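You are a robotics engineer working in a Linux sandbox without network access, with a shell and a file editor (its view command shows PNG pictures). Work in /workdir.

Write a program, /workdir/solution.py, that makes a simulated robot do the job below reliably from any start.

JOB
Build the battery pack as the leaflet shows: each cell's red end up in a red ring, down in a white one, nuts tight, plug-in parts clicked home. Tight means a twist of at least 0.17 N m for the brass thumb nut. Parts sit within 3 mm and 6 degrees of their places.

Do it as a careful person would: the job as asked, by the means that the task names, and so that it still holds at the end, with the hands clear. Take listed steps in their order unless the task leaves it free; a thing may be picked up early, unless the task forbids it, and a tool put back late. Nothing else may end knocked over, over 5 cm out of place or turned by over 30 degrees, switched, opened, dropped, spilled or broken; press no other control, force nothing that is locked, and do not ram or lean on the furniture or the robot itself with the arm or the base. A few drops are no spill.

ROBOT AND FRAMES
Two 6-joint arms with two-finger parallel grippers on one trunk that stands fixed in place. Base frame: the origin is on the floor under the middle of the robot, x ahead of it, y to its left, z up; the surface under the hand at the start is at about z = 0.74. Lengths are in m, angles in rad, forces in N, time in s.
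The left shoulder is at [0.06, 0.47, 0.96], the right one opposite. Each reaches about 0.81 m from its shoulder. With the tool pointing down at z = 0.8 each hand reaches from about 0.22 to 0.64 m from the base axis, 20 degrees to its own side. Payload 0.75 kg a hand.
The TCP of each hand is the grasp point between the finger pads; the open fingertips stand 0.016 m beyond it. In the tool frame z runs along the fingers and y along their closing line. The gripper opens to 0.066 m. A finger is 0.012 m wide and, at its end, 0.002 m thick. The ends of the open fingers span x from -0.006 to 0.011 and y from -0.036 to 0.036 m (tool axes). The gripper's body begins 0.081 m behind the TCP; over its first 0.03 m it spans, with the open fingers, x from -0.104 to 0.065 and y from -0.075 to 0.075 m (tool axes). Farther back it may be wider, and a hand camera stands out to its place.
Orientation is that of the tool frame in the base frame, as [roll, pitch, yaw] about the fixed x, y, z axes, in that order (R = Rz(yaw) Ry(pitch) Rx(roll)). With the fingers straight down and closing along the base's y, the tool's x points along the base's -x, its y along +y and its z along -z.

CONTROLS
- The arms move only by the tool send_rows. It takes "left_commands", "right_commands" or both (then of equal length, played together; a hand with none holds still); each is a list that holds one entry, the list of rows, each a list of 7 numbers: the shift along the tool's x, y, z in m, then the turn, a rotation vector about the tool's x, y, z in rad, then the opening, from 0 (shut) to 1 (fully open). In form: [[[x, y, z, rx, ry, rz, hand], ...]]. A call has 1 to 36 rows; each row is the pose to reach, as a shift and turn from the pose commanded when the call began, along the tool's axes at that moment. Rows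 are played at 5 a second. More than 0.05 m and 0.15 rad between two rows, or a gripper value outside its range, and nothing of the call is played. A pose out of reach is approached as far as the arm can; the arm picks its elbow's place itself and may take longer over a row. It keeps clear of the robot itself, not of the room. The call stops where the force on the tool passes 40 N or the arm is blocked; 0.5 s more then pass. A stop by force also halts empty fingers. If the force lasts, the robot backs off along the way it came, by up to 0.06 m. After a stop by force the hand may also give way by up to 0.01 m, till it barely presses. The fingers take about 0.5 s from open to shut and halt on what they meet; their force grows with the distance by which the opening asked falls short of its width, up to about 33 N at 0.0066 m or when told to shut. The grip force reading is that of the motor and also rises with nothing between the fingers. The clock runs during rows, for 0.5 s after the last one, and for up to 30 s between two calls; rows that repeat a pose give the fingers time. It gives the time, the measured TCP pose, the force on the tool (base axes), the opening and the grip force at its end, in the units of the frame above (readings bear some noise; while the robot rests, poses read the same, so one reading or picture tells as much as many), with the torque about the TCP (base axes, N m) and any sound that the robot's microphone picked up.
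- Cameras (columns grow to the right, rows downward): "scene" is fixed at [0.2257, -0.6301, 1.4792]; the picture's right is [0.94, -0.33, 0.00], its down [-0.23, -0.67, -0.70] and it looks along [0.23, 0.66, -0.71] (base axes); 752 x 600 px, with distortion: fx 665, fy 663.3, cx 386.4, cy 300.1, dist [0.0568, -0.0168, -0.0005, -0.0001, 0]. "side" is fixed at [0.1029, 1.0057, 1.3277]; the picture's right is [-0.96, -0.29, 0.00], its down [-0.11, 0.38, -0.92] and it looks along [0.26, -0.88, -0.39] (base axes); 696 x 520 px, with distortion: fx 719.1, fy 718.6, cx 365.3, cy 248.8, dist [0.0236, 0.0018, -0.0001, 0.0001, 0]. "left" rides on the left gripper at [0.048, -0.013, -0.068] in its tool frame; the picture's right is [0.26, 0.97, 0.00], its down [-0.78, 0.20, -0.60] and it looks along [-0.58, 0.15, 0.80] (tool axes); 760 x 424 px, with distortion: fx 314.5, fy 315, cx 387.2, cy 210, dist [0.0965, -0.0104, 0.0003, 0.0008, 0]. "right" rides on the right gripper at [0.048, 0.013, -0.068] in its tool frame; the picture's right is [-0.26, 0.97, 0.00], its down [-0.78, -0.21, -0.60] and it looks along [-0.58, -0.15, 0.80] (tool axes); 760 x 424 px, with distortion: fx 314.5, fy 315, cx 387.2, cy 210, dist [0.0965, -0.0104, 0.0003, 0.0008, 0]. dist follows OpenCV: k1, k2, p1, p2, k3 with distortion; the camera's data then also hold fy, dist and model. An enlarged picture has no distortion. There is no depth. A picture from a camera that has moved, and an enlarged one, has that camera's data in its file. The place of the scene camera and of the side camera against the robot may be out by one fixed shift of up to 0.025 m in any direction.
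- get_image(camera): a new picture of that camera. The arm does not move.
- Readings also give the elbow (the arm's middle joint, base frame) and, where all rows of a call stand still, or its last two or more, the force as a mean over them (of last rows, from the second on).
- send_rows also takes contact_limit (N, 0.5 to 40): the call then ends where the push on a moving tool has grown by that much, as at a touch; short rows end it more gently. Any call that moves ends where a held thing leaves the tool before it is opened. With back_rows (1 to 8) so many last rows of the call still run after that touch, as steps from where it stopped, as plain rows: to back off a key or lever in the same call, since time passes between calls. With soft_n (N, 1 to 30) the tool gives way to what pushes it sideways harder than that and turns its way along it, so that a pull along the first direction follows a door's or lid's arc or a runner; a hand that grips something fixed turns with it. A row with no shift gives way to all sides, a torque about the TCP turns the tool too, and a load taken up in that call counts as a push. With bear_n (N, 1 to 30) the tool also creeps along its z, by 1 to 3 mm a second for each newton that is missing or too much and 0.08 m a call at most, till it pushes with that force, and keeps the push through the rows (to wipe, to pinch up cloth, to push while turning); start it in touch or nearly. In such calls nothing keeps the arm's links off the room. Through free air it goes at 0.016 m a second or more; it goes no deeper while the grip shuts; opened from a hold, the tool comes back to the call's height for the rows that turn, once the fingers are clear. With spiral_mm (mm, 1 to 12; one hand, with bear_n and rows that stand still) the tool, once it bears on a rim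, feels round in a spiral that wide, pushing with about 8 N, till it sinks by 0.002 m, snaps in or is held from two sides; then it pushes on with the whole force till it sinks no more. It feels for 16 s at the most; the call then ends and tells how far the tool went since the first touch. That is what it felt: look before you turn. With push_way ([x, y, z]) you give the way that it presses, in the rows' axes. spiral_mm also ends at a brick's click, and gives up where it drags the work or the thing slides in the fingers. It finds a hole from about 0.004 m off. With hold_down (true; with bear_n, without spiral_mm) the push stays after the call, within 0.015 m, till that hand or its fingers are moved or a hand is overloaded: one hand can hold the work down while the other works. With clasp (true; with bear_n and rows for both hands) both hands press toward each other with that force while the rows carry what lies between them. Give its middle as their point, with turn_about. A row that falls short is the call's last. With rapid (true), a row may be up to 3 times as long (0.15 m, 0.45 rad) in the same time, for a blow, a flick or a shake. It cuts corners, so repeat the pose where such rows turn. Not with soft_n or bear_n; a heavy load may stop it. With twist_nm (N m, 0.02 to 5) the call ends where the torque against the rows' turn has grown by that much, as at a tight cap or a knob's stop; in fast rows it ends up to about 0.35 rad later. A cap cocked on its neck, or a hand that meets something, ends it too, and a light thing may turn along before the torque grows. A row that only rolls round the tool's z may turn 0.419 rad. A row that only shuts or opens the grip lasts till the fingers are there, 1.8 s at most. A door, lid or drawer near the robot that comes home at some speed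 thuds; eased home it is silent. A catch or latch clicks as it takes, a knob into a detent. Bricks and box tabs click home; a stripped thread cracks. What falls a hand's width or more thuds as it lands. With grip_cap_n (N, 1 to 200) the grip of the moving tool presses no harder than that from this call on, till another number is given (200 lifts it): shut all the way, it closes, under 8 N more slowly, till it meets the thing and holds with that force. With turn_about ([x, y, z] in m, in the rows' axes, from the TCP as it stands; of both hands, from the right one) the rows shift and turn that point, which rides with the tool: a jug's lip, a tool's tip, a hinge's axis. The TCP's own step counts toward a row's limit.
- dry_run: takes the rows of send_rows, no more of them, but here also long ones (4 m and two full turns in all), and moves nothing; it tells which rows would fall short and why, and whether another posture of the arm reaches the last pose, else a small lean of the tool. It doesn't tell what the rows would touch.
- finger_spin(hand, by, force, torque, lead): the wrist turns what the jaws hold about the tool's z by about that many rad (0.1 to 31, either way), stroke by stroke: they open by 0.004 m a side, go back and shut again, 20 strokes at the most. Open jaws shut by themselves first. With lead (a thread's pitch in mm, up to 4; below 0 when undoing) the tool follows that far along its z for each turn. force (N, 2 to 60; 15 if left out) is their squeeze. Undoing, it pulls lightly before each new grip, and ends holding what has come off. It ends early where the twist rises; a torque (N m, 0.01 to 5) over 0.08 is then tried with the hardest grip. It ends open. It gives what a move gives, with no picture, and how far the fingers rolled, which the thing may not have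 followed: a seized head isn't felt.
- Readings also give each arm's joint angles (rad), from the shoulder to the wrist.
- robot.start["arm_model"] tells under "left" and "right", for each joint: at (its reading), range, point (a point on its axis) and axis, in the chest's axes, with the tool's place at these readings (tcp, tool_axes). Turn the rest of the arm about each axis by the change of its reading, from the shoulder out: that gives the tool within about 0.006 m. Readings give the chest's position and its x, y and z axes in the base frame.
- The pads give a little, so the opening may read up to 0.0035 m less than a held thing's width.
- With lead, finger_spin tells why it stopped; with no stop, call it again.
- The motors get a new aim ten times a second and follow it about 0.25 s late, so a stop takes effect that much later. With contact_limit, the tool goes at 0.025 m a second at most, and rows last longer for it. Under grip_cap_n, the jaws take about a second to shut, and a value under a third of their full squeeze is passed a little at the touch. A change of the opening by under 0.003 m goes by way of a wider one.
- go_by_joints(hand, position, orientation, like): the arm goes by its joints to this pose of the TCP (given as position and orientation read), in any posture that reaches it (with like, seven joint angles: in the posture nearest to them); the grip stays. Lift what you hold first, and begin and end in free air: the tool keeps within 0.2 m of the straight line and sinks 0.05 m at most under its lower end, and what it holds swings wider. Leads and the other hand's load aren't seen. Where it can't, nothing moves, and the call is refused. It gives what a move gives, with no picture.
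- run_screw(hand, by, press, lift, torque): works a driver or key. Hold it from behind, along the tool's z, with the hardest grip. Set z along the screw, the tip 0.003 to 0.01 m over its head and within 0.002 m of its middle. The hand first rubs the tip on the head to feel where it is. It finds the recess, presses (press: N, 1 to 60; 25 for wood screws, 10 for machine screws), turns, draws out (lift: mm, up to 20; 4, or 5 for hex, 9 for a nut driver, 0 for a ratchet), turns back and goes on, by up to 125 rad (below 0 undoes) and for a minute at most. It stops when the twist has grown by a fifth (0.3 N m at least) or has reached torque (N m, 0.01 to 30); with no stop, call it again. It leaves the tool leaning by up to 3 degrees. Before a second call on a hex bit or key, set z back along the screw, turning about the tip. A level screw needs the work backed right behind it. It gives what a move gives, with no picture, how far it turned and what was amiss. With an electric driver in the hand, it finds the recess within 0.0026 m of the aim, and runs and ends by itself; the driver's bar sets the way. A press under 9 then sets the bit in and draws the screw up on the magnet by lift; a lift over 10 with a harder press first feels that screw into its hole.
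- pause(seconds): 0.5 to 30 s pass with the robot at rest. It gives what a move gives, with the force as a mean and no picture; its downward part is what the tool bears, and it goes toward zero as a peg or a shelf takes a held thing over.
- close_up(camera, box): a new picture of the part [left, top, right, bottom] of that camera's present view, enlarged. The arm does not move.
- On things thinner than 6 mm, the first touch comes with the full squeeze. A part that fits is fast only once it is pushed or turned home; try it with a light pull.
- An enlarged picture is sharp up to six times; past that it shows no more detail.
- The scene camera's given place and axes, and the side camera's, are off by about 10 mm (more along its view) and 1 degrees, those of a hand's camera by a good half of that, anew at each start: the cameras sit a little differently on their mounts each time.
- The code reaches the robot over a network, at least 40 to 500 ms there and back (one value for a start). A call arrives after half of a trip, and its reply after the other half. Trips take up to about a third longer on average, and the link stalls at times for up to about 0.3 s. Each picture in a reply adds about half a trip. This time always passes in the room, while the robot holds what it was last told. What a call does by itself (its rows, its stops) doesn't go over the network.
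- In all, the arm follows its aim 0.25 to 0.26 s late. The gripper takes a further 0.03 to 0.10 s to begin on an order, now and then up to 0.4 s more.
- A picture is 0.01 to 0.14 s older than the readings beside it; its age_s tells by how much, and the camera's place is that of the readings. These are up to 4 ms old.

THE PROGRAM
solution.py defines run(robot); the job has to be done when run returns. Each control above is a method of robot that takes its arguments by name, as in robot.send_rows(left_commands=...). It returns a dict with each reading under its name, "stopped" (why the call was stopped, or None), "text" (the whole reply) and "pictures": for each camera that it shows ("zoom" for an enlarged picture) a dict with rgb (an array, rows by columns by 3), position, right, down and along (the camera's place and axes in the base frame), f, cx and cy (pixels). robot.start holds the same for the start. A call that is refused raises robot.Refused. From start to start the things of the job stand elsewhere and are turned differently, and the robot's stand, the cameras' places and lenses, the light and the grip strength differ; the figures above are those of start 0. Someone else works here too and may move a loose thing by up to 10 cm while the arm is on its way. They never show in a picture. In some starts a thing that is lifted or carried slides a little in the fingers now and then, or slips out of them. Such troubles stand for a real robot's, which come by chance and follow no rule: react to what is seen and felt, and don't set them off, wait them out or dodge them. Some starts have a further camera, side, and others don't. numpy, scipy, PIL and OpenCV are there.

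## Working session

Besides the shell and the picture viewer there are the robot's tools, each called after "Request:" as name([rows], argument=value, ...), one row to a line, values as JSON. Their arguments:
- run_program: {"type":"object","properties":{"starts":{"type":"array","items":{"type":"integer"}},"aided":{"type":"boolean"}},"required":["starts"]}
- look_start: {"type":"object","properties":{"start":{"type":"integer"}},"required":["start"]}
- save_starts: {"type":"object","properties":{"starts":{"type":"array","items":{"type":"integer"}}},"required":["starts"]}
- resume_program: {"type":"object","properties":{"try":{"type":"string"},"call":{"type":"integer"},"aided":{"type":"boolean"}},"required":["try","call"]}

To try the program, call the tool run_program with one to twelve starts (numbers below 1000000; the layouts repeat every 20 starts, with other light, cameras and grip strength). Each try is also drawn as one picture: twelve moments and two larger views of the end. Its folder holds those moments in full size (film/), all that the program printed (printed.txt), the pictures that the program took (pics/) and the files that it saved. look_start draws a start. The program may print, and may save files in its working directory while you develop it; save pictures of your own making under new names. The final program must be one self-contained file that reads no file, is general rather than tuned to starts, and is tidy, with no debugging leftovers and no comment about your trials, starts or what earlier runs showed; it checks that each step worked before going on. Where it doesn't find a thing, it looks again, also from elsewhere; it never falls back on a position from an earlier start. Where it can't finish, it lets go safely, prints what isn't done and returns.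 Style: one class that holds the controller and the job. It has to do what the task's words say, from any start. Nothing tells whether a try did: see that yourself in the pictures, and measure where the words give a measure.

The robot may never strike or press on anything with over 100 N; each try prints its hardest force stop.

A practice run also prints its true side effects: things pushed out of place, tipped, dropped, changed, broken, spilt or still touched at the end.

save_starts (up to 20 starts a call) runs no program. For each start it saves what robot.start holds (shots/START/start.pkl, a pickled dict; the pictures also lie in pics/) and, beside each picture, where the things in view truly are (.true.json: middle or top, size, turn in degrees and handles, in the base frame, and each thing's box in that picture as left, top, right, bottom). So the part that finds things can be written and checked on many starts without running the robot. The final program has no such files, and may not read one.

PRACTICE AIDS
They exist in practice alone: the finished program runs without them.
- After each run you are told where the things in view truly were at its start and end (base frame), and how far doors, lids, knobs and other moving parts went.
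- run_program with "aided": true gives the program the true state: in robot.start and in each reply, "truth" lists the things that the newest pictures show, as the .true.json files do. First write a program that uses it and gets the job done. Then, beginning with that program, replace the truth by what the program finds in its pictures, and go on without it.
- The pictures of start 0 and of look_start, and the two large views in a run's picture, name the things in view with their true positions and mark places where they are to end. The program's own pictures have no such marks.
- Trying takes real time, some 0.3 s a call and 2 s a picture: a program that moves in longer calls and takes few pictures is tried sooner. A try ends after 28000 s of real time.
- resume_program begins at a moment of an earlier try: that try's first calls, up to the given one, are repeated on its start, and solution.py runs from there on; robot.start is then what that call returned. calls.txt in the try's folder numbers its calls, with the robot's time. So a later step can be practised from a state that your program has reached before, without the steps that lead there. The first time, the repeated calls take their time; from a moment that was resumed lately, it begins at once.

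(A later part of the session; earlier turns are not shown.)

```bash
cd /workdir; ls; wc -l src/*; ls tools runs; cat solution.py
```

```text
old
pics
runs
shots
solution.py
src
start0
tools
v
   88 src/p1_geom.py
  168 src/p2_models.py
  257 src/p3_vision.py
   98 src/p4_arm.py
  163 src/p5_find.py
  389 src/p6_control.py
  273 src/p7_work.py
 1436 total
runs:
002_start13
003_start12
004_start0
004_start12
004_start13
004_start5
005_start1
005_start12
005_start8
006_start1
006_start12
006_start8
007_start12
008_start12
009_start12
010_start12
011_start12
012_start12
013_start12
014_start12
015_start12
016_start12
017_start2
017_start3
017_start4
018_start4
019_start4

tools:
bp.py
cal1.py
cal2.py
dev.py
devrun.py
dimfit.py
fing.py
fit1.py
fit2.py
fr.py
lib.py
mont.py
show.py
t.py
t2.py
tr.py
exec(open('/workdir/tools/devrun.py').read())
def body(d):
    seat=d.seats[12]
    arm=d.fetch(seat); part=arm.held; fitting=FITTINGS['nut']
    T=d.targets(seat)[0]; tilt=np.arccos(-arm.pose[2,2])
    goals=[t@inverse(arm.grip) for t in d.targets(seat)]
    goal=min(goals,key=lambda g:abs(wrapped(bearing(g[:3,2])+5*DEG))); target=goal@arm.grip
    d.travel(arm,raised(goal,32*MM)); goal=d.line_up(arm,target)
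    points=place(arm.grip,fitting.points)
    d.close_in(arm, raised(goal, 19 * MM), 10 * MM, points); goal=d.line_up(arm,target)
    d.close_in(arm, raised(goal, 7*MM), 2.5 * MM, points)
    d.close_in(arm, goal, 2.5 * MM, points)
    d.checkpoint('onstud')
    axis=place(goal,points[0])
    def st(w):
        r=d.reply; M=np.array(r[arm.side+'_ft_torque'])
        d.note(w,'yaw',bearing(arm.pose[:3,2])/DEG,'nut',(place(arm.pose,points[0])-axis)/MM,'F',r[arm.side+'_force'],'M',M.tolist(),'Mz',M@arm.tool[:3,2],'w',arm.width/MM,'gf',r[arm.side+'_grip_force'],'lead',(joint_angles(arm.chain,arm.sent)-arm.angles)*1e3)
    def at(yaw,h): return raised(motion(np.r_[0,0,0,yaw*EZ],axis)@goal,h)
    h=(place(arm.pose,points[0])-axis)[2]
    for k in range(6):
        for a,b in ((0,-40),(-40,-80)):
            d.drive(arm,[d.angles_for(arm,at(y*DEG,h)) for y in np.linspace(a,b,7)[1:]],free=False); st('turn')
        d.rest(arm,33*MM) if arm.held is None else d.let_go(arm,4*MM)
        st('open'); d.look(arm,corners(part))
        d.drive(arm,[d.angles_for(arm,at(y*DEG,h+5*MM)) for y in np.linspace(-80,0,12)]); st('back')
        d.close_in(arm,at(0,h),4*MM,points); d.look(arm,corners(part)); d.rest(arm,0); st('shut')
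    d.rest(arm,33*MM); d.glide(arm,raised(arm.pose,30*MM)); d.look(arm,corners(part))
def run(robot): dev(robot,body,'/workdir/runs/018_start4/cp_*.pkl')
```

```bash
cd /workdir; cat src/p1* src/p2* src/p3*
```

```text
from types import SimpleNamespace as Record

import cv2
import numpy as np
from scipy.optimize import least_squares
from scipy.spatial.transform import Rotation

MM = 0.001
DEG = np.pi / 180
EX, EY, EZ = np.eye(3)


# ---------------------------------------------------------------------------- rigid motions

def turn(vector):
    return cv2.Rodrigues(np.array(vector, float))[0]


def turn_vector(matrix):
    return Rotation.from_matrix(matrix[:3, :3]).as_rotvec()


def squared(axes):
    """The rotation nearest to three rounded axes."""
    left, _, right = np.linalg.svd(np.array(axes, float).T)
    return left @ right


def frame(position=(0, 0, 0), axes=None):
    pose = np.eye(4)
    pose[:3, 3] = position
    if axes is not None:
        pose[:3, :3] = axes
    return pose


def upright(position, yaw):
    return frame(position, turn(yaw * EZ))


def raised(pose, height):
    return frame(height * EZ) @ pose


def inverse(pose):
    return frame(-pose[:3, :3].T @ pose[:3, 3], pose[:3, :3].T)


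def place(pose, points):
    return np.asarray(points, float) @ pose[:3, :3].T + pose[:3, 3]


def length(vector):
    return np.linalg.norm(vector, axis=-1)


def unit(vector):
    return vector / np.maximum(length(vector), 1e-12)[..., None]


def bearing(vector):
    return np.arctan2(vector[1], vector[0])


def wrapped(angle):
    return (angle + np.pi) % (2 * np.pi) - np.pi


def motion(step, pivot):
    """The motion that turns by step[3:] about the pivot and shifts by step[:3]."""
    axes = turn(step[3:])
    return frame(pivot - axes @ pivot + step[:3], axes)


def steps(change, pivot):
    """The six numbers from which motion() makes this change."""
    return np.r_[place(change, pivot) - pivot, turn_vector(change)]


def offset(start, end):
    """The shift and the turn, in base axes, that lead from one pose to another."""
    return steps(end @ inverse(start), start[:3, 3])


def leeway(shifts, turns, axes=np.eye(3)):
    """The covariance of a motion with these deviations (mm, degrees) along and about the axes."""
    scaled = np.kron(np.eye(2), axes) * np.r_[np.ones(3) * shifts * MM, np.ones(3) * turns * DEG]
    return scaled @ scaled.T
# ---------------------------------------------------------------------------- the parts

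COLOURS = {
    "mat": (132, 106, 74), "black": (36, 36, 38), "red": (185, 55, 52), "white": (190, 190, 186),
    "alloy": (165, 165, 170), "steel": (140, 138, 135), "yellow": (195, 160, 40), "teal": (55, 165, 170),
    "blue": (45, 80, 155), "sky": (50, 130, 205), "brass": (200, 155, 50), "copper": (200, 112, 58),
    "green": (50, 150, 65), "board": (160, 38, 36), "grey": (88, 90, 96),
}
OPPONENT = np.array([[1 / 3, 1 / 3, 1 / 3], [1.2, -1.2, 0], [0.5, 0.5, -1]], np.float32)
PAINTS = list(COLOURS)
PAINT_COLOURS = np.array([np.multiply(COLOURS[name], shade) for name in PAINTS for shade in (1, 0.68)]) @ OPPONENT.T


def disc(diameter, x=0, y=0):
    return tuple(MM * np.array([x, y, diameter / 2, diameter / 2, diameter / 2]))


def oblong(long_side, short_side, x=0, y=0, corner=0):
    return tuple(MM * np.array([x, y, long_side / 2, short_side / 2, corner]))


def rim(shape, spacing):
    """Points along a shape's rim, with its direction at each."""
    x, y, half_x, half_y, corner = shape
    if corner >= max(half_x, half_y):
        angle = np.linspace(0, 2 * np.pi, int(max(12, 2 * np.pi * corner / spacing)), endpoint=False)
        out = np.c_[np.cos(angle), np.sin(angle)]
        return out * corner + (x, y), out[:, ::-1] * (-1, 1)
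    points, ways = [], []
    for way, half, aside in (((1, 0), half_x, half_y), ((0, 1), half_y, half_x)):
        number = int(max(2, 2 * (half - corner) / spacing))
        along = ((np.arange(number) + 0.5) / number * 2 - 1) * (half - corner - 0.3 * MM)
        for side in (1, -1):
            points.append(np.outer(along, way) + side * aside * np.array(way[::-1]) + (x, y))
            ways.append(np.tile(way, (number, 1)))
    return np.concatenate(points), np.concatenate(ways)


def solid(paint, shape, bottom, top, holes=(), edges="top bottom walls holes"):
    """An upright prism; edges names those of its edges that are looked for in pictures."""
    return Record(paint=paint, shape=shape, bottom=bottom * MM, top=top * MM, holes=list(holes), edges=edges)


def mark(paint, shape, height, holes=()):
    return solid(paint, shape, height - 0.05, height + 0.05, holes, "top holes")


def model(spacing, *solids):
    """A part made of prisms, with points on its edges every so many millimetres."""
    points, ways, outer = [np.zeros((0, 3))], [np.zeros((0, 3))], []
    for piece in solids:
        rims = [(piece.shape, getattr(piece, face)) for face in ("top", "bottom") if face in piece.edges]
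        rims += [(hole, piece.top) for hole in piece.holes if "holes" in piece.edges]
        for shape, height in rims:
            flat, way = rim(shape, spacing * MM)
            points.append(np.c_[flat, np.full(len(flat), height)])
            ways.append(np.c_[way, np.zeros(len(way))])
        number = int(max(2, (piece.top - piece.bottom) / (spacing * MM))) * ("walls" in piece.edges)
        piece.levels = piece.bottom + (np.arange(number) + 0.5) / max(number, 1) * (piece.top - piece.bottom)
        outer += [(x, y, z) for x, y in rim(piece.shape, 8 * MM)[0] for z in (piece.bottom, piece.top)]
    return Record(solids=solids, points=np.concatenate(points), ways=np.concatenate(ways),
                  corners=np.array(outer), radius=length(outer).max() + 4 * MM)


POCKETS = [(x, y) for x in (-43, -17, 17, 43) for y in (-17, 17)]
STUDS = (-72, 72)
RING_LEVEL = 32


def holder_model(ring_paints):
    return model(
        2.5, solid("alloy", oblong(171.2, 95.3), 0, 9.3, edges="top bottom"),
        solid("black", oblong(117.7, 65.5, corner=4), 9.3, RING_LEVEL, [disc(19, *pocket) for pocket in POCKETS],
              "top bottom walls"),
        solid("yellow", oblong(22, 11.8, -62, -40, 1), 9.3, 18.1),
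        *(mark(paint, disc(25, *pocket), RING_LEVEL, [disc(21, *pocket)]) for paint, pocket in zip(ring_paints, POCKETS)),
        *(solid("steel", disc(12, x), 9.3, 61.5, edges="top walls") for x in STUDS),
        *(solid("steel", disc(5.9, x), 61.5, 105, edges="walls") for x in STUDS))


MODELS = {
    "cell": model(1.5, solid("teal", disc(18.25), -31.5, 31.5),
                  solid("red", disc(15), 31.5, 32.3, edges="top"), solid("steel", disc(6.8), 32.3, 32.8, edges="top"),
                  solid("steel", disc(12.7), -32.2, -31.5, edges="bottom")),
    "grid": model(2.5, solid("white", oblong(164, 59, corner=5), 0.15, 7.85,
                             [disc(19.1, *pocket) for pocket in POCKETS] + [disc(7, x) for x in STUDS]),
                  *(solid("white", disc(5, x), 7.85, 21, edges="top walls") for x, _ in POCKETS[::2])),
    "plate": model(1.5, solid("copper", oblong(44, 52, corner=4), 0, 2.8, [disc(6.1, x) for x in (-13, 13)]),
                   solid("black", oblong(10.4, 41.3), 2.8, 14.7)),
    "cover": model(2, solid("blue", oblong(164, 59, corner=5), 0.15, 7.85,
                            [disc(6.9, x) for x in STUDS] + [disc(5.2, -0.6, -14.1)]),
                   mark("white", oblong(40.2, 9.1, -33.9, -18), 7.9),
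                   solid("black", oblong(37.2, 9.1, 33.3, 8), 7.85, 17),
                   solid("black", oblong(20.6, 7.1, -36, 8), 7.85, 17)),
    "nut": model(1.5, solid("brass", disc(23.6), 3, 12.3, [disc(6.4)]), solid("brass", disc(14), 0, 3, edges="")),
    "board": model(1.2, solid("board", oblong(45, 30), -1.6, 0), solid("alloy", oblong(30, 9.8, 0, 8), 0, 8),
                   solid("black", oblong(11, 5, -7, -8), 0, 1.5, edges="top"),
                   solid("black", oblong(5.5, 4.5, 11, -8), 0, 1.5, edges="top")),
    "fuse": model(1, solid("sky", oblong(18.2, 5), 6.7, 18.6), solid("steel", oblong(14.5, 1), 0, 6.7, edges="")),
    "probe": model(1.2, solid("green", disc(12.8), 26, 43.5), solid("steel", disc(4), 0, 26, edges="walls")),
}

# How high above the mat a part's frame lies in the supply, and what it rests on there (in its own frame).
REST = {"cell": 9.3, "grid": 10, "plate": 0, "cover": 10, "nut": 0, "board": 13.5, "fuse": 4, "probe": 2}
RAILS = model(3, *(solid("mat", oblong(6, 70, x), -10, 0) for x in (-60, 60)))
STANDS = {"grid": RAILS, "cover": RAILS,
          "board": model(3, solid("grey", oblong(40, 14), -13.5, -5)),
          "fuse": model(3, solid("grey", oblong(25.4, 11.9), -4, 5.9)),
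          "probe": model(3, solid("grey", oblong(17.6, 17.6), -2, 24.7))}


def holds(width, places, bearings):
    """Ways to grip a part: the width between the pads, their middle (mm) and the hand's bearing, in the part's frame."""
    return [(width * MM, MM * np.array(middle), yaw * DEG) for middle in places for yaw in bearings]


ALL_ROUND = range(0, 360, 15)
LYING = frame(axes=turn(np.pi / 2 * EY))
HOLDS = {
    "cell": holds(18.25, [(0, 0, 0)], (0, 180)),
    "grid": holds(59, [(0, 0, 4.5)], (0, 180)),
    "cover": holds(59, [(0, 0, 4.5)], (0, 180)),
    "plate": holds(10.4, [(0, y, 11.5) for y in (0, 11, -11)], (90, 270)) + holds(41.3, [(0, 0, 11)], (0, 180)),
    "nut": holds(23.6, [(0, 0, 10)], ALL_ROUND),
    "board": holds(30, [(0, 8, 7)], (90, 270)) + holds(9.8, [(0, 8, 7)], (0, 180)),
    "fuse": holds(18.2, [(0, 0, 15)], (90, 270)) + holds(5, [(0, 0, 15)], (0, 180)),
    "probe": holds(12.8, [(0, 0, 36)], ALL_ROUND),
}


def fitting(base, turns, entry, points):
    """How a part goes in: what carries it, the turns (degrees) that leave it the same, how high above its seat it
    first meets anything, and the points of it (mm) that have to line up."""
    return Record(base=base, turns=np.array(turns) * DEG, entry=entry * MM, points=MM * np.array(points, float))


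FITTINGS = {
    "cell": fitting("holder", ALL_ROUND, 21.5, [(0, 0, -32)]),
    "grid": fitting("holder", (0, 180), 43, [(x, 0, 0) for x in STUDS]),
    "plate": fitting("grid", (0, 180), 9, [(x, 0, 0) for x in (-13, 13)]),
    "cover": fitting("holder", (0,), 15, [(x, 0, 0) for x in STUDS]),
    "nut": fitting("holder", ALL_ROUND, 7, [(0, 0, 0)]),
    "board": fitting("cover", (0,), 6, [(x, 8, -6) for x in (-15, 15)]),
    "fuse": fitting("cover", (0, 180), 7, [(x, 0, 0) for x in (-5, 5)]),
    "probe": fitting("cover", ALL_ROUND, 26, [(0, 0, 0)]),
}
# The seats that follow the cells', in the leaflet's order, each in the frame of what carries it (mm).
SEATS = [("grid", (0, 0, 62)), ("plate", (-30, 0, 13)), ("plate", (30, 0, 13)), ("cover", (0, 0, 90)),
         ("nut", (STUDS[0], 0, 98)), ("nut", (STUDS[1], 0, 98)),
         ("board", (33.3, 0, 21)), ("fuse", (-36, 8, 10.3)), ("probe", (-0.6, -14.1, -18))]


def corners(body):
    return place(body.pose, body.model.corners)


def clearance(points, bodies):
    """The least distance from the points to the bodies, below zero where they go in."""
    least = np.inf
    for body in bodies:
        local = place(inverse(body.pose), points[length(points - body.pose[:3, 3]) < body.model.radius + 0.05])
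        for piece in body.model.solids if len(local) else ():
            x, y, half_x, half_y, corner = piece.shape
            out = np.abs(local[:, :2] - (x, y)) - (half_x - corner, half_y - corner)
            aside = length(np.maximum(out, 0)) + np.minimum(out.max(1), 0) - corner
            out = np.c_[aside, np.maximum(piece.bottom - local[:, 2], local[:, 2] - piece.top)]
            least = min(least, (length(np.maximum(out, 0)) + np.minimum(out.max(1), 0)).min())
    return least
# ---------------------------------------------------------------------------- pictures

def make_view(picture):
    """A picture without distortion, with its camera's pose and lens."""
    rgb = np.ascontiguousarray(picture["rgb"])
    focal = np.array([picture["f"], picture.get("fy", picture["f"])], float)
    centre = np.array([picture["cx"], picture["cy"]], float) - 0.5
    usable = np.full(rgb.shape[:2], 255, np.uint8)
    if picture.get("dist") is not None:
        lens = np.array([[focal[0], 0, centre[0]], [0, focal[1], centre[1]], [0, 0, 1]])
        maps = cv2.initUndistortRectifyMap(lens, np.array(picture["dist"], float), None, lens,
                                           rgb.shape[1::-1], cv2.CV_32FC1)
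        rgb = cv2.remap(rgb, *maps, cv2.INTER_CUBIC, borderMode=cv2.BORDER_REPLICATE)
        usable = cv2.remap(usable, *maps, cv2.INTER_NEAREST)
    colour = cv2.GaussianBlur(rgb.astype(np.float32) @ OPPONENT.T, (0, 0), 0.8)
    return Record(rgb=rgb, colour=colour, usable=usable, focal=focal, centre=centre,
                  pose=frame(picture["position"], squared([picture["right"], picture["down"], picture["along"]])))


def project(view, points):
    local = place(inverse(view.pose), points)
    return local[..., :2] / np.maximum(local[..., 2:], 1e-4) * view.focal + view.centre


def rays(view, pixels):
    """Directions through the pixels, of unit depth."""
    flat = (np.asarray(pixels, float) - view.centre) / view.focal
    return np.concatenate([flat, np.ones_like(flat[..., :1])], axis=-1) @ view.pose[:3, :3].T


def on_level(view, pixels, height):
    way = rays(view, pixels)
    return view.pose[:3, 3] + way * ((height - view.pose[2, 3]) / way[..., 2:])


def in_sight(view, pixels, margin=2):
    rows, columns = view.usable.shape
    x, y = np.round(np.clip(pixels, -1e4, 1e4)).astype(int).T
    inside = (x >= margin) & (y >= margin) & (x < columns - margin) & (y < rows - margin)
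    return inside & (view.usable[y.clip(0, rows - 1), x.clip(0, columns - 1)] > 0)


def sample(image, pixels):
    """Bilinear samples of an image at pixels of shape (rows, columns, 2)."""
    pixels = np.asarray(pixels, np.float32)
    return cv2.remap(image, pixels[..., 0], pixels[..., 1], cv2.INTER_LINEAR, borderMode=cv2.BORDER_REPLICATE)


# ---------------------------------------------------------------------------- what a camera should see

def crossing(shape, origin, ways):
    """Where rays enter and leave the upright prism over a shape."""
    x, y, half_x, half_y, corner = shape
    start, flat = origin[:2] - (x, y), ways[:, :2]
    if corner >= max(half_x, half_y):
        square, along = np.maximum((flat * flat).sum(1), 1e-18), flat @ start
        root = along * along - square * (start @ start - corner * corner)
        span = np.sqrt(np.maximum(root, 0))
        return np.where(root > 0, (-along - span) / square, np.inf), (-along + span) / square
    flat = np.where(np.abs(flat) < 1e-12, 1e-12, flat)
    low, high = (-start - (half_x, half_y)) / flat, (-start + (half_x, half_y)) / flat
    return np.minimum(low, high).max(1), np.maximum(low, high).min(1)


def cast(view, pixels, bodies):
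    """Depth and paint of the nearest surface behind each pixel; the paint is odd for an upright wall."""
    world_ways = rays(view, pixels)
    depth, paint = np.full(len(pixels), np.inf), np.full(len(pixels), 2 * PAINTS.index("mat"))
    for body in bodies:
        origin = place(inverse(body.pose), view.pose[:3, 3])
        ways = world_ways @ body.pose[:3, :3]
        near = np.flatnonzero(length(np.cross(unit(ways), origin)) < body.model.radius)
        if not len(near):
            continue
        ways = ways[near]
        rise = np.where(np.abs(ways[:, 2]) < 1e-12, 1e-12, ways[:, 2])
        for piece in body.model.solids:
            low, high = (piece.bottom - origin[2]) / rise, (piece.top - origin[2]) / rise
            face, floor = np.minimum(low, high), np.maximum(low, high)
            enter, leave = crossing(piece.shape, origin, ways)
            enter, leave = np.maximum(enter, face), np.minimum(leave, floor)
            for hole in piece.holes:
                into, out = crossing(hole, origin, ways)
                enter = np.where((into <= enter) & (enter < out), out, enter)
            hit = (enter < leave) & (enter > 0) & (enter < depth[near])
            depth[near[hit]] = enter[hit]
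            paint[near[hit]] = 2 * PAINTS.index(piece.paint) + (enter > face + 1e-9)[hit] * (abs(body.pose[2, 2]) > 0.7)
    return depth, paint


def contours(model, eye):
    """Points and directions of a model's rims and of its outline as seen from the eye."""
    points, ways = [model.points], [model.ways]
    for piece in model.solids:
        if not len(piece.levels):
            continue
        x, y, half_x, half_y, corner = piece.shape
        hubs = np.array([(1, 1), (1, -1), (-1, 1), (-1, -1)]) * (half_x - corner, half_y - corner) + (x, y)
        middle = np.array([x, y]) - eye[:2]
        reach = length(hubs - eye[:2])
        spread = np.arcsin(np.minimum(corner / np.maximum(reach, 1e-9), 1))
        heading = np.angle(((hubs - eye[:2]) @ (1, 1j)) * np.conj(middle @ (1, 1j)))
        for side in (1, -1):
            k = np.argmax(side * heading + spread)
            spot = eye[:2] @ (1, 1j) + reach[k] * np.cos(spread[k]) * np.exp(
                1j * (np.angle(middle @ (1, 1j)) + heading[k] + side * spread[k]))
            points.append(np.c_[np.tile([spot.real, spot.imag], (len(piece.levels), 1)), piece.levels])
            ways.append(np.tile(EZ, (len(piece.levels), 1)))
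    return np.concatenate(points), np.concatenate(ways)


def expected_edges(view, bodies, others):
    """The edges of the bodies that the view should show, with the change of colour across each."""
    points, ways = [], []
    for body in bodies:
        own_points, own_ways = contours(body.model, place(inverse(body.pose), view.pose[:3, 3]))
        points.append(place(body.pose, own_points))
        ways.append(own_ways @ body.pose[:3, :3].T)
    points, ways = np.concatenate(points), np.concatenate(ways)
    pixels, depth = project(view, points), (points - view.pose[:3, 3]) @ view.pose[:3, 2]
    index = np.flatnonzero(in_sight(view, pixels) & (depth > 0.02))
    points, pixels, depth = points[index], pixels[index], depth[index]
    normals = unit(project(view, points + 1e-4 * ways[index]) - pixels)[:, ::-1] * (1, -1)
    offsets = np.array([-1.6, -0.25, 0.25, 1.6])
    probes = (pixels + offsets[:, None, None] * normals).reshape(-1, 2)
    hits, paints = (a.reshape(4, -1) for a in cast(view, probes, list(bodies) + list(others)))
    change = PAINT_COLOURS[paints[3]] - PAINT_COLOURS[paints[0]]
    keep = ((paints[0] == paints[1]) & (paints[2] == paints[3]) & (length(change) > 20)
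            & (hits[1:3].max(0) > depth - 1.5 * MM) & (hits[1:3].min(0) > depth - 4 * MM))
    outward = np.isinf(hits[3]) * 1 - np.isinf(hits[0])
    inner = PAINT_COLOURS[np.where(outward > 0, paints[0], paints[3])]
    return chosen(Record(points=points, pixels=pixels, normals=normals, change=change, outward=outward, inner=inner,
                         index=index), keep)


def chosen(edges, keep):
    return Record(**{key: values[keep] for key, values in vars(edges).items()})


def unlikeness(colours, paints):
    """How far colours are from paints that may be lit more or less."""
    shade = ((colours * paints).sum(-1) / (paints * paints).sum(-1)).clip(0.35, 1.7)
    return length(colours - shade[..., None] * paints) / (shade * length(paints) + 25)


def find_edges(view, edges, reach):
    """How far along its normal each expected edge lies in the picture, and how plain it is.

    An edge counts if the colour changes as expected or, on an outline, from the part's paint to any other."""
    offsets = np.arange(-reach - 3.5, reach + 3.6, 0.5)
    line = edges.pixels[:, None] + offsets[:, None] * edges.normals[:, None]
    aside = edges.normals[:, None, ::-1] * (1, -1)
    profile = sum(sample(view.colour, line + k * aside) for k in (-1.2, 0, 1.2)) / 3
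    slope = profile[:, 7:-3] - profile[:, 3:-7]
    offsets, size, steepness = offsets[5:-5], length(edges.change), length(slope)
    along = np.einsum("nsc,nc->ns", slope, edges.change / size[:, None])
    unlike = unlikeness(profile, edges.inner[:, None])
    before, after = unlike[:, :-10], unlike[:, 10:]
    outline = (edges.outward[:, None] * (after - before) / 0.2).clip(0, 1) * (np.minimum(before, after) < 0.3)
    score = np.maximum(along - 0.5 * np.sqrt(np.maximum(steepness ** 2 - along ** 2, 0)), 0.8 * outline * steepness)
    peak = np.zeros(score.shape, bool)
    peak[:, 1:-1] = (steepness[:, 1:-1] >= steepness[:, :-2]) & (steepness[:, 1:-1] > steepness[:, 2:])
    merit = np.minimum(score, 0.5 * size[:, None]) * np.exp(-0.5 * (offsets / reach) ** 2) * peak
    best, row = merit[:, 1:-1].argmax(1) + 1, np.arange(len(size))
    before, at, after = (steepness[row, best + k] for k in (-1, 0, 1))
    shift = offsets[best] + 0.25 * (before - after) / np.minimum(before - 2 * at + after, -1e-6)
    plain = np.clip((score[row, best] - 3 - 0.04 * size) / (5 + 0.08 * size), 0, 1) * peak[row, best]
    return np.where(plain > 0, shift, 0), plain * in_sight(view, edges.pixels + shift[:, None] * edges.normals)


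def pixel_rates(view, points, normals, pivot):
    """How fast the points move along the normals in the picture for each number of a motion."""
    local = place(inverse(view.pose), points)
    scaled = normals * view.focal / local[:, 2:]
    rate = np.c_[scaled, -(scaled * local[:, :2]).sum(1) / local[:, 2]] @ view.pose[:3, :3].T
    return np.c_[rate, np.cross(points - pivot, rate)]


def shifted(bodies, change):
    return [Record(model=body.model, pose=change @ body.pose) for body in bodies]


def slope_field(view, shrink, reach, paint):
    """The slopes, across and down a shrunken picture, of its colour and of its unlikeness to a paint."""
    small = cv2.resize(view.colour, None, fx=1 / shrink, fy=1 / shrink, interpolation=cv2.INTER_AREA)
    small = np.dstack([small, np.float32(unlikeness(small, paint).clip(0.15, 0.55))])
    slopes = np.dstack([cv2.Sobel(small, -1, 1, 0), cv2.Sobel(small, -1, 0, 1)]) / 4
    return np.pad(slopes, [(reach + 2, reach + 2)] * 2 + [(0, 0)])


def best_shift(edges, reach, slopes, shrink, paint):
    """The shift of the picture, up to reach pixels, that lays most expected edges on real ones."""
    size = length(edges.change)[:, None]
    ways = np.zeros((len(size), 4, 2))
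    ways[:, :3, 0] = edges.change / size / (10 + 0.2 * size)
    ways[:, 3, 1] = 4 * edges.outward * (unlikeness(edges.inner, paint) < 0.05)
    weights = np.concatenate([ways * edges.normals[:, k, None, None] for k in (0, 1)], axis=1).astype(np.float32)
    origins = np.round((edges.pixels + 0.5) / shrink - 0.5).astype(int) + 1
    every, width = max(1, len(weights) // 250), 2 * reach + 1
    votes = np.zeros((width, width), np.float32)
    for (x, y), weight in zip(origins[::every], weights[::every]):
        both = slopes[y:y + width, x:x + width] @ weight
        votes += np.clip(np.maximum(both[..., 0], both[..., 1] - 0.1), -0.3, 1)
    y, x = np.unravel_index(votes.argmax(), votes.shape)
    return np.array([x - reach, y - reach]) * shrink, votes.max() / (len(weights[::every]) + 10)


def search(view, bodies, others, pivot, doubt):
    """A rough motion that brings the bodies onto their picture; doubt is a distance and a rotation vector."""
    eye = view.pose[:3, 3]
    scale = view.focal[0] / max((pivot - eye) @ view.pose[:3, 2], 0.03)
    shrink = int(np.clip(round(0.9 * MM * scale), 2, 6))
    reach = int(np.clip(doubt[0] * scale / shrink, 3, 45))
    paint = OPPONENT @ COLOURS[bodies[0].model.solids[0].paint]
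    slopes = slope_field(view, shrink, reach, paint)
    radius = max(length(body.pose[:3, 3] - pivot) + body.model.radius for body in bodies)
    turns = int(min(length(doubt[1]) * radius / (3 * MM) + 0.5, 4))
    depths = int(min(doubt[0] * radius / length(pivot - eye) / (3 * MM) + 0.5, 2))
    best, change = (-np.inf, None), np.eye(4)
    for share in np.arange(-turns, turns + 1) / (turns + 0.5):
        for depth in np.arange(-depths, depths + 1) * doubt[0] / (depths + 0.5):
            trial = motion(np.r_[depth * unit(pivot - eye), share * doubt[1]], pivot)
            edges = expected_edges(view, shifted(bodies, trial), others)
            if len(edges.points) >= 12:
                shift, score = best_shift(edges, reach, slopes, shrink, paint)
                if score > best[0]:
                    middle = edges.pixels.mean(0)
                    before, after = unit(rays(view, [middle, middle + shift]))
                    way = (after - before) * length(edges.points.mean(0) - eye)
                    best, change = (score, None), frame(way) @ trial
    return change


def align(view, bodies, others, pivot, spread, doubt=None):
    """Fit the bodies, as one rigid group, to a picture.

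    spread is the covariance of the motion (about the pivot) that is thought possible. The result holds
    the motion, its covariance, and the number and the share of the expected edges that were met."""
    change = np.eye(4) if doubt is None else search(view, bodies, others, pivot, doubt)
    belief = np.linalg.inv(spread)
    scale = view.focal[0] / max((pivot - view.pose[:3, 3]) @ view.pose[:3, 2], 0.03)
    wide = float(np.clip(2.5 * MM * scale, 4, 16))
    for reach in (wide, wide, 0.7 * wide, 0.7 * wide, 0.5 * wide, max(2.5, 0.3 * wide), max(2.5, 0.3 * wide)):
        edges = expected_edges(view, shifted(bodies, change), others)
        if len(edges.points) < 12:
            return Record(change=np.eye(4), spread=spread, share=0.0, count=0)
        shift, plain = find_edges(view, edges, round(reach))
        centre = place(change, pivot)
        rates, so_far = pixel_rates(view, edges.points, edges.normals, centre), steps(change, pivot)
        trust, weights = 1 / (0.25 * (1 + plain.sum() / 25)), plain / (1 + (shift / reach) ** 2)
        for _ in range(6):
            information = trust * rates.T @ (rates * weights[:, None])
            step = np.linalg.solve(information + belief, trust * rates.T @ (weights * shift) - belief @ so_far)
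            weights = plain / (1 + ((rates @ step - shift) / (0.3 * reach)) ** 2) ** 2
        change = motion(step, centre) @ change
    met = plain * (np.abs(rates @ step - shift) < max(1.0, 0.5 * MM * scale))
    return Record(change=change, spread=np.linalg.inv(information + belief), share=met.mean(), count=met.sum())
```

```bash
cd /workdir; cat src/p4* src/p5*
```

```text
# ---------------------------------------------------------------------------- arms and hands
# An arm's six angles are the waist's bearing, the dips of shoulder and elbow, the forearm's roll, the
# wrist's dip and its roll. A hand's frame has the tool's axes and lies midway between the fingertips.

FLANGE = np.array([[0, 0, 1], [0, 1, 0], [-1, 0, 0]], float)
TIPS = frame(MM * np.array([3, 0, 16]))
SPAN = 66 * MM
PAD = 5 * MM
ERROR_SIZES = np.r_[DEG * np.array([2, 2, 2, 3, 3, 5]), [8 * MM] * 3, [1.5 * DEG] * 3, [2 * MM] * 3, [0.6 * DEG] * 3]


def pointing(position, yaw, tilt):
    """A hand that points down, leans towards the bearing yaw and closes across that bearing."""
    return frame(position, turn(yaw * EZ) @ turn((np.pi - tilt) * EY))


def cell_hold(tilt):
    """The hand's pose, in the frame of a standing cell, that holds it by its upper end."""
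    return pointing(23 * MM * EZ, 0, tilt) @ frame(PAD * EZ)


def make_chain(description, chest):
    """An arm's shoulder, link lengths and joint limits, from the robot's description of it."""
    at, limits, points, axes = (np.array(description[key], float)[[0, 1, 3, 4, 5, 6]]
                                for key in ("at", "range", "point", "axis"))
    tool = frame(description["tcp"], squared(description["tool_axes"]))
    chain = Record(shoulder=place(chest, points[1]), limits=None,
                   links=length(np.diff([points[1], points[2], points[4], tool[:3, 3]], axis=0)))
    angles = joint_angles(chain, chest @ tool)
    signs = np.sign([axis @ turn_vector(forward(chain, angles + nudge) @ inverse(forward(chain, angles)))
                     for axis, nudge in zip(axes @ chest[:3, :3].T, 0.01 * np.eye(6))])
    chain.limits = np.sort(angles + signs * (limits.T - at), axis=0)
    return chain


def forward(chain, angles):
    upper = turn(angles[0] * EZ) @ turn(angles[1] * EY)
    fore = upper @ turn(angles[2] * EY)
    hand = fore @ turn(angles[3] * EX) @ turn(angles[4] * EY) @ turn(angles[5] * EX)
    return frame(chain.shoulder + chain.links @ [upper[:, 0], fore[:, 0], hand[:, 0]], hand @ FLANGE)


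def joint_angles(chain, tool):
    """The angles, elbow up, that bring the tool to this pose or as near as the stretched arm gets."""
    upper, fore, hand = chain.links
    wrist = tool[:3, 3] - hand * tool[:3, 2] - chain.shoulder
    bend = np.arccos(np.clip((wrist @ wrist - upper ** 2 - fore ** 2) / (2 * upper * fore), -1, 1))
    dip = np.arctan2(-wrist[2], length(wrist[:2])) - np.arctan2(fore * np.sin(bend), upper + fore * np.cos(bend))
    rest = (turn(bearing(wrist) * EZ) @ turn((dip + bend) * EY)).T @ tool[:3, :3] @ FLANGE.T
    return np.array([bearing(wrist), dip, bend, np.arctan2(rest[1, 0], -rest[2, 0]),
                     np.arccos(np.clip(rest[0, 0], -1, 1)), np.arctan2(rest[0, 1], rest[0, 2])])


def ease(chain, angles):
    """How far (rad) the angles keep from the joints' limits, a stretched elbow and a straight wrist."""
    return min((angles - chain.limits[0]).min(), (chain.limits[1] - angles).min(),
               angles[2] - 0.3, angles[4] - 0.35, 1.9 - abs(angles[3]))


def error_frames(chain, errors):
    """The displacements of an arm's foot and of its hand that are part of its eighteen errors."""
    return motion(errors[6:12], chain.shoulder), motion(errors[12:], np.zeros(3)) @ TIPS


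def hand_pose(chain, errors, angles):
    foot, hand = error_frames(chain, errors)
    return foot @ forward(chain, angles + errors[:6]) @ hand


def hand_angles(chain, errors, pose):
    foot, hand = error_frames(chain, errors)
    return joint_angles(chain, inverse(foot) @ pose @ inverse(hand)) - errors[:6]


def box_points(low, high, spacing):
    """Points on the faces of a box."""
    grid = np.stack(np.meshgrid(*(np.linspace(a, b, 2 + int((b - a) / spacing)) for a, b in zip(low, high))), -1)
    grid = grid.reshape(-1, 3)
    return grid[((grid == low) | (grid == high)).any(1)]


# One finger in mm, with y counted outwards from its pad.
FINGER = np.concatenate([box_points((-5 + 0.362 * z, -0.1 * z, z), (5 - 0.2 * z, 2.2 - 0.44 * z, z), 3 - 0.15 * z)
                         for z in (0, -2, -4, -7, -10, -14, -18, -23, -30, -38, -48, -60)])
KNUCKLE = np.array([(15.9 + 10.5 * np.cos(angle), y, -69.6 + 10.5 * np.sin(angle))
                    for angle in np.arange(12) * np.pi / 6 for y in (6, 29.5)])
FINGER_EDGES = (((4.96, 0.07, 0), (-4.96, 0.07, 0), (0, 0, -16), 6),
                ((-4.96, 0.07, 0), (-23.06, 5.1, -50), (0, 3, -16), 20),
                ((4.96, 2.2, 0), (10.96, 15.4, -30), (0, 0, -16), 14))
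PALM = MM * np.r_[box_points((-107, -75, -127), (62, 75, -97), 20), box_points((25, -30, -97), (62, 30, -78), 15)]


def on_finger(points, side, width):
    return (MM * np.array(points, float) + width / 2 * EY) * (1, side, 1)


def hand_points(width):
    return np.concatenate([PALM] + [on_finger(points, side, width) for points in (FINGER, KNUCKLE) for side in (1, -1)])
# ---------------------------------------------------------------------------- finding things

BLACK = OPPONENT @ COLOURS["black"]


def finger_edges(view, pose, width, sides=(1, -1)):
    """The fingers' outlines as a view should show them, for a hand at this pose."""
    points, ways, insides = [], [], []
    for side in sides:
        for *corners, number in FINGER_EDGES:
            start, end, inside = place(pose, on_finger(corners, side, width))
            points.append(start + np.outer(np.arange(1, number + 1) / (number + 1), end - start))
            ways.append(np.tile(unit(end - start), (number, 1)))
            insides.append(np.tile(inside, (number, 1)))
    points, ways, insides = (np.concatenate(listed) for listed in (points, ways, insides))
    pixels = project(view, points)
    normals = unit(project(view, points + 1e-4 * ways) - pixels)[:, ::-1] * (1, -1)
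    normals *= np.sign(((pixels - project(view, insides)) * normals).sum(1))[:, None]
    return chosen(Record(points=points, pixels=pixels, normals=normals, outward=np.zeros(len(points)),
                         change=np.tile([90.0, 10, 10], (len(points), 1)), inner=np.tile(BLACK, (len(points), 1))),
                  in_sight(view, pixels))


def fit_fingers(view, width):
    """Where a view posed in the hand's frame shows the hand, and the share of the fingers' edges met."""
    slopes, rates, shifts, tips = slope_field(view, 2, 30, BLACK), [], [], np.zeros(3)
    for side in (1, -1):
        edges = finger_edges(view, np.eye(4), width, [side])
        edges = chosen(edges, edges.points[:, 2] > -21 * MM)
        for way, shift in zip(np.eye(2), best_shift(edges, 30, slopes, 2, BLACK)[0]):
            rates.append(pixel_rates(view, edges.points, np.tile(way, (len(edges.points), 1)), tips)[:, :3])
            shifts.append(np.full(len(edges.points), shift))
    pose = frame(np.linalg.lstsq(np.concatenate(rates), np.concatenate(shifts), rcond=None)[0])
    belief = np.linalg.inv(leeway(6, 0.4))
    for reach in (16, 12, 8, 6, 4, 3, 2, 2):
        edges = finger_edges(view, pose, width)
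        shift, plain = find_edges(view, edges, reach)
        rates, weights = pixel_rates(view, edges.points, edges.normals, pose[:3, 3]), plain
        for _ in range(6):
            step = np.linalg.solve(rates.T @ (rates * weights[:, None]) + belief,
                                   rates.T @ (weights * shift) - belief @ steps(pose, tips))
            weights = plain / (1 + (3 * (rates @ step - shift) / reach) ** 2)
        pose = motion(step, pose[:3, 3]) @ pose
    return pose, (weights > 0.4).mean()


def hide_fingers(view, pose, width):
    """Mark as unusable what the fingers of a hand at this pose cover."""
    margin = max(1, int(view.focal[0] / 60))
    for points in (FINGER, KNUCKLE):
        for side in (1, -1):
            pixels = project(view, place(pose, on_finger(points, side, width)))
            outline = cv2.convexHull(np.clip(pixels, -3e4, 3e4).astype(np.int32))
            cv2.fillConvexPoly(view.usable, outline, 0)
            cv2.polylines(view.usable, [outline], True, 0, margin)


def colours_at(view, points):
    """The colours that the view shows at those of the points that it covers."""
    pixels = project(view, points)
    pixels = pixels[in_sight(view, pixels)]
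    return sample(view.rgb, pixels[None])[0].astype(float) if len(pixels) else np.zeros((0, 3))


def circle(diameter, x, y, z):
    flat = rim(disc(diameter, x, y), 1.5 * MM)[0]
    return np.c_[flat, np.full(len(flat), z * MM)]


def redness(colours):
    return (colours[:, 0] - colours[:, 1]) / np.maximum(colours[:, 0] + colours[:, 1], 1)


def red_end(view, cell):
    """Which end of a cell (1 or -1 along its z) is red, by the end that faces the camera; 0 if that is unclear."""
    facing = unit(view.pose[:3, 3] - cell.pose[:3, 3]) @ cell.pose[:3, 2]
    colours = colours_at(view, place(cell.pose, circle(10, 0, 0, 32 * np.sign(facing))))
    if abs(facing) < 0.45 or len(colours) < 10:
        return 0
    red = np.median(redness(colours))
    return int(np.sign(facing)) * (1 if red > 0.33 else -1 if -0.1 < red < 0.22 else 0)


def from_above(view, height):
    """The view redrawn at a pixel a millimetre on a level, its usable part and the place of its corner."""
    size = 700
    corner = on_level(view, view.centre * (1, 0.6), height) - size / 2 * MM * (EX + EY)
    points = corner + MM * np.dstack([*np.meshgrid(np.arange(size), np.arange(size)), np.zeros((size, size))])
    pixels = project(view, points)
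    usable = in_sight(view, pixels.reshape(-1, 2)).reshape(size, size)
    return sample(view.rgb, np.clip(pixels, -1e4, 1e4)), usable & (length(points - view.pose[:3, 3]) < 0.6), corner


def holder_guess(view, level):
    """The pose, but for a half turn, at which the view is most like the holder's eight rings."""
    rgb, usable, corner = from_above(view, level + RING_LEVEL * MM)
    light, radius = np.log(rgb[..., 0].astype(np.float32) + 10), np.hypot(*np.mgrid[-17:18, -17:18])
    inner, ring, outer = (cv2.filter2D(light, -1, band / band.sum()) for band in
                          (np.float32((radius >= low) & (radius < high)) for low, high in ((5, 9), (10.3, 12.7), (13.7, 16))))
    rings = cv2.dilate(np.clip(np.minimum(ring - inner, ring - outer), 0, 0.4) * usable, np.ones((3, 3)))
    rings, best = np.pad(rings, 50), (0, None)
    for yaw in np.arange(0, 180, 3) * DEG:
        corners = np.round(50 + np.array(POCKETS) @ turn(yaw * EZ)[:2, :2].T).astype(int)
        votes = sum(rings[y:y + len(light), x:x + len(light)] for x, y in corners)
        y, x = np.unravel_index(votes.argmax(), votes.shape)
        if votes.max() > best[0]:
            best = votes.max(), upright(corner + MM * np.array([x, y, -RING_LEVEL]), yaw)
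    return best[1]


def read_holder(view, pose):
    """The holder as the view shows it at this pose: turned as its yellow plug tells, with its rings' colours."""
    def yellowness(trial):
        colours = colours_at(view, place(trial, circle(6, -62, -40, 18)))
        return np.median((colours[:, 1] - colours[:, 2]) / (colours[:, 1] + colours[:, 2] + 1)) if len(colours) else 0

    pose = max(pose, pose @ upright(0, np.pi), key=yellowness)
    rings = [colours_at(view, place(pose, circle(23, *pocket, RING_LEVEL))) for pocket in POCKETS]
    if yellowness(pose) < 0.25 or min(len(colours) for colours in rings) < 15:
        return None
    paints = ["red" if np.median(redness(colours)) > 0.22 else "white" for colours in rings]
    return Record(kind="holder", pose=pose, paints=paints, model=holder_model(paints))


# What gives a part away: hues (degrees), least saturation and brightness, the patch's height above the
# mat and its sides (mm).
LOOKS = {
    "cell": ((160, 196), 0.42, 60, 10, (65, 18)),
    "grid": (None, 0, 135, 18, (164, 59)),
    "plate": ((8, 28), 0.6, 90, 3, (52, 44)),
    "cover": ((210, 235), 0.5, 50, 18, (164, 59)),
    "nut": ((36, 58), 0.63, 80, 8, (26, 24)),
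    "board": ((345, 370), 0.55, 60, 13, (45, 30)),
    "fuse": ((197, 220), 0.55, 80, 18, (19, 9)),
    "probe": ((105, 155), 0.4, 50, 38, (20, 13)),
}


def sightings(view, kind, level, mat):
    """Rough poses of the patches that have this kind of part's colour and size and lie on the mat."""
    hues, least_saturation, least_value, height, sides = LOOKS[kind]
    rgb, usable, corner = from_above(view, level + height * MM)
    rgb = cv2.GaussianBlur(rgb, (0, 0), 0.8) * np.float32(np.divide(COLOURS["mat"], mat))
    hue, saturation, value = cv2.split(cv2.cvtColor(rgb, cv2.COLOR_RGB2HSV))
    on_mat = (np.abs(hue - 34) < 9) & (np.abs(saturation - 0.45) < 0.14)
    match = saturation < 0.25 if hues is None else (hue - hues[0]) % 360 < hues[1] - hues[0]
    match = np.uint8(match & (saturation > least_saturation) & (value > least_value) & usable)
    match = cv2.morphologyEx(match, cv2.MORPH_OPEN, np.ones((2, 2)))
    match = cv2.morphologyEx(match, cv2.MORPH_CLOSE, np.ones((7, 7)))
    poses, border = [], cv2.dilate(np.uint8(~usable), np.ones((5, 5)), borderValue=1)
    for outline in cv2.findContours(match, cv2.RETR_EXTERNAL, cv2.CHAIN_APPROX_SIMPLE)[0]:
        middle, size, angle = cv2.minAreaRect(outline)
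        if not all(0.65 * side - 2 < seen < 1.25 * side + 9 for seen, side in zip(sorted(size)[::-1], sides)):
            continue
        if border[outline[:, 0, 1], outline[:, 0, 0]].any() and (max(size) < 0.96 * sides[0] or min(size) < 0.85 * sides[1]):
            continue
        around = np.zeros_like(match)
        cv2.polylines(around, [np.int32(cv2.boxPoints((middle, np.add(size, 24), angle)))], True, 1, 5)
        if on_mat[(around > 0) & usable].sum() > 0.3 * usable[around > 0].sum():
            yaw = (angle + 90 * (size[1] > size[0]) + 90 * (kind == "plate")) * DEG
            pose = upright(corner + MM * np.r_[middle, REST[kind] - height], yaw)
            poses.append(pose @ LYING if kind == "cell" else pose)
    return poses
```

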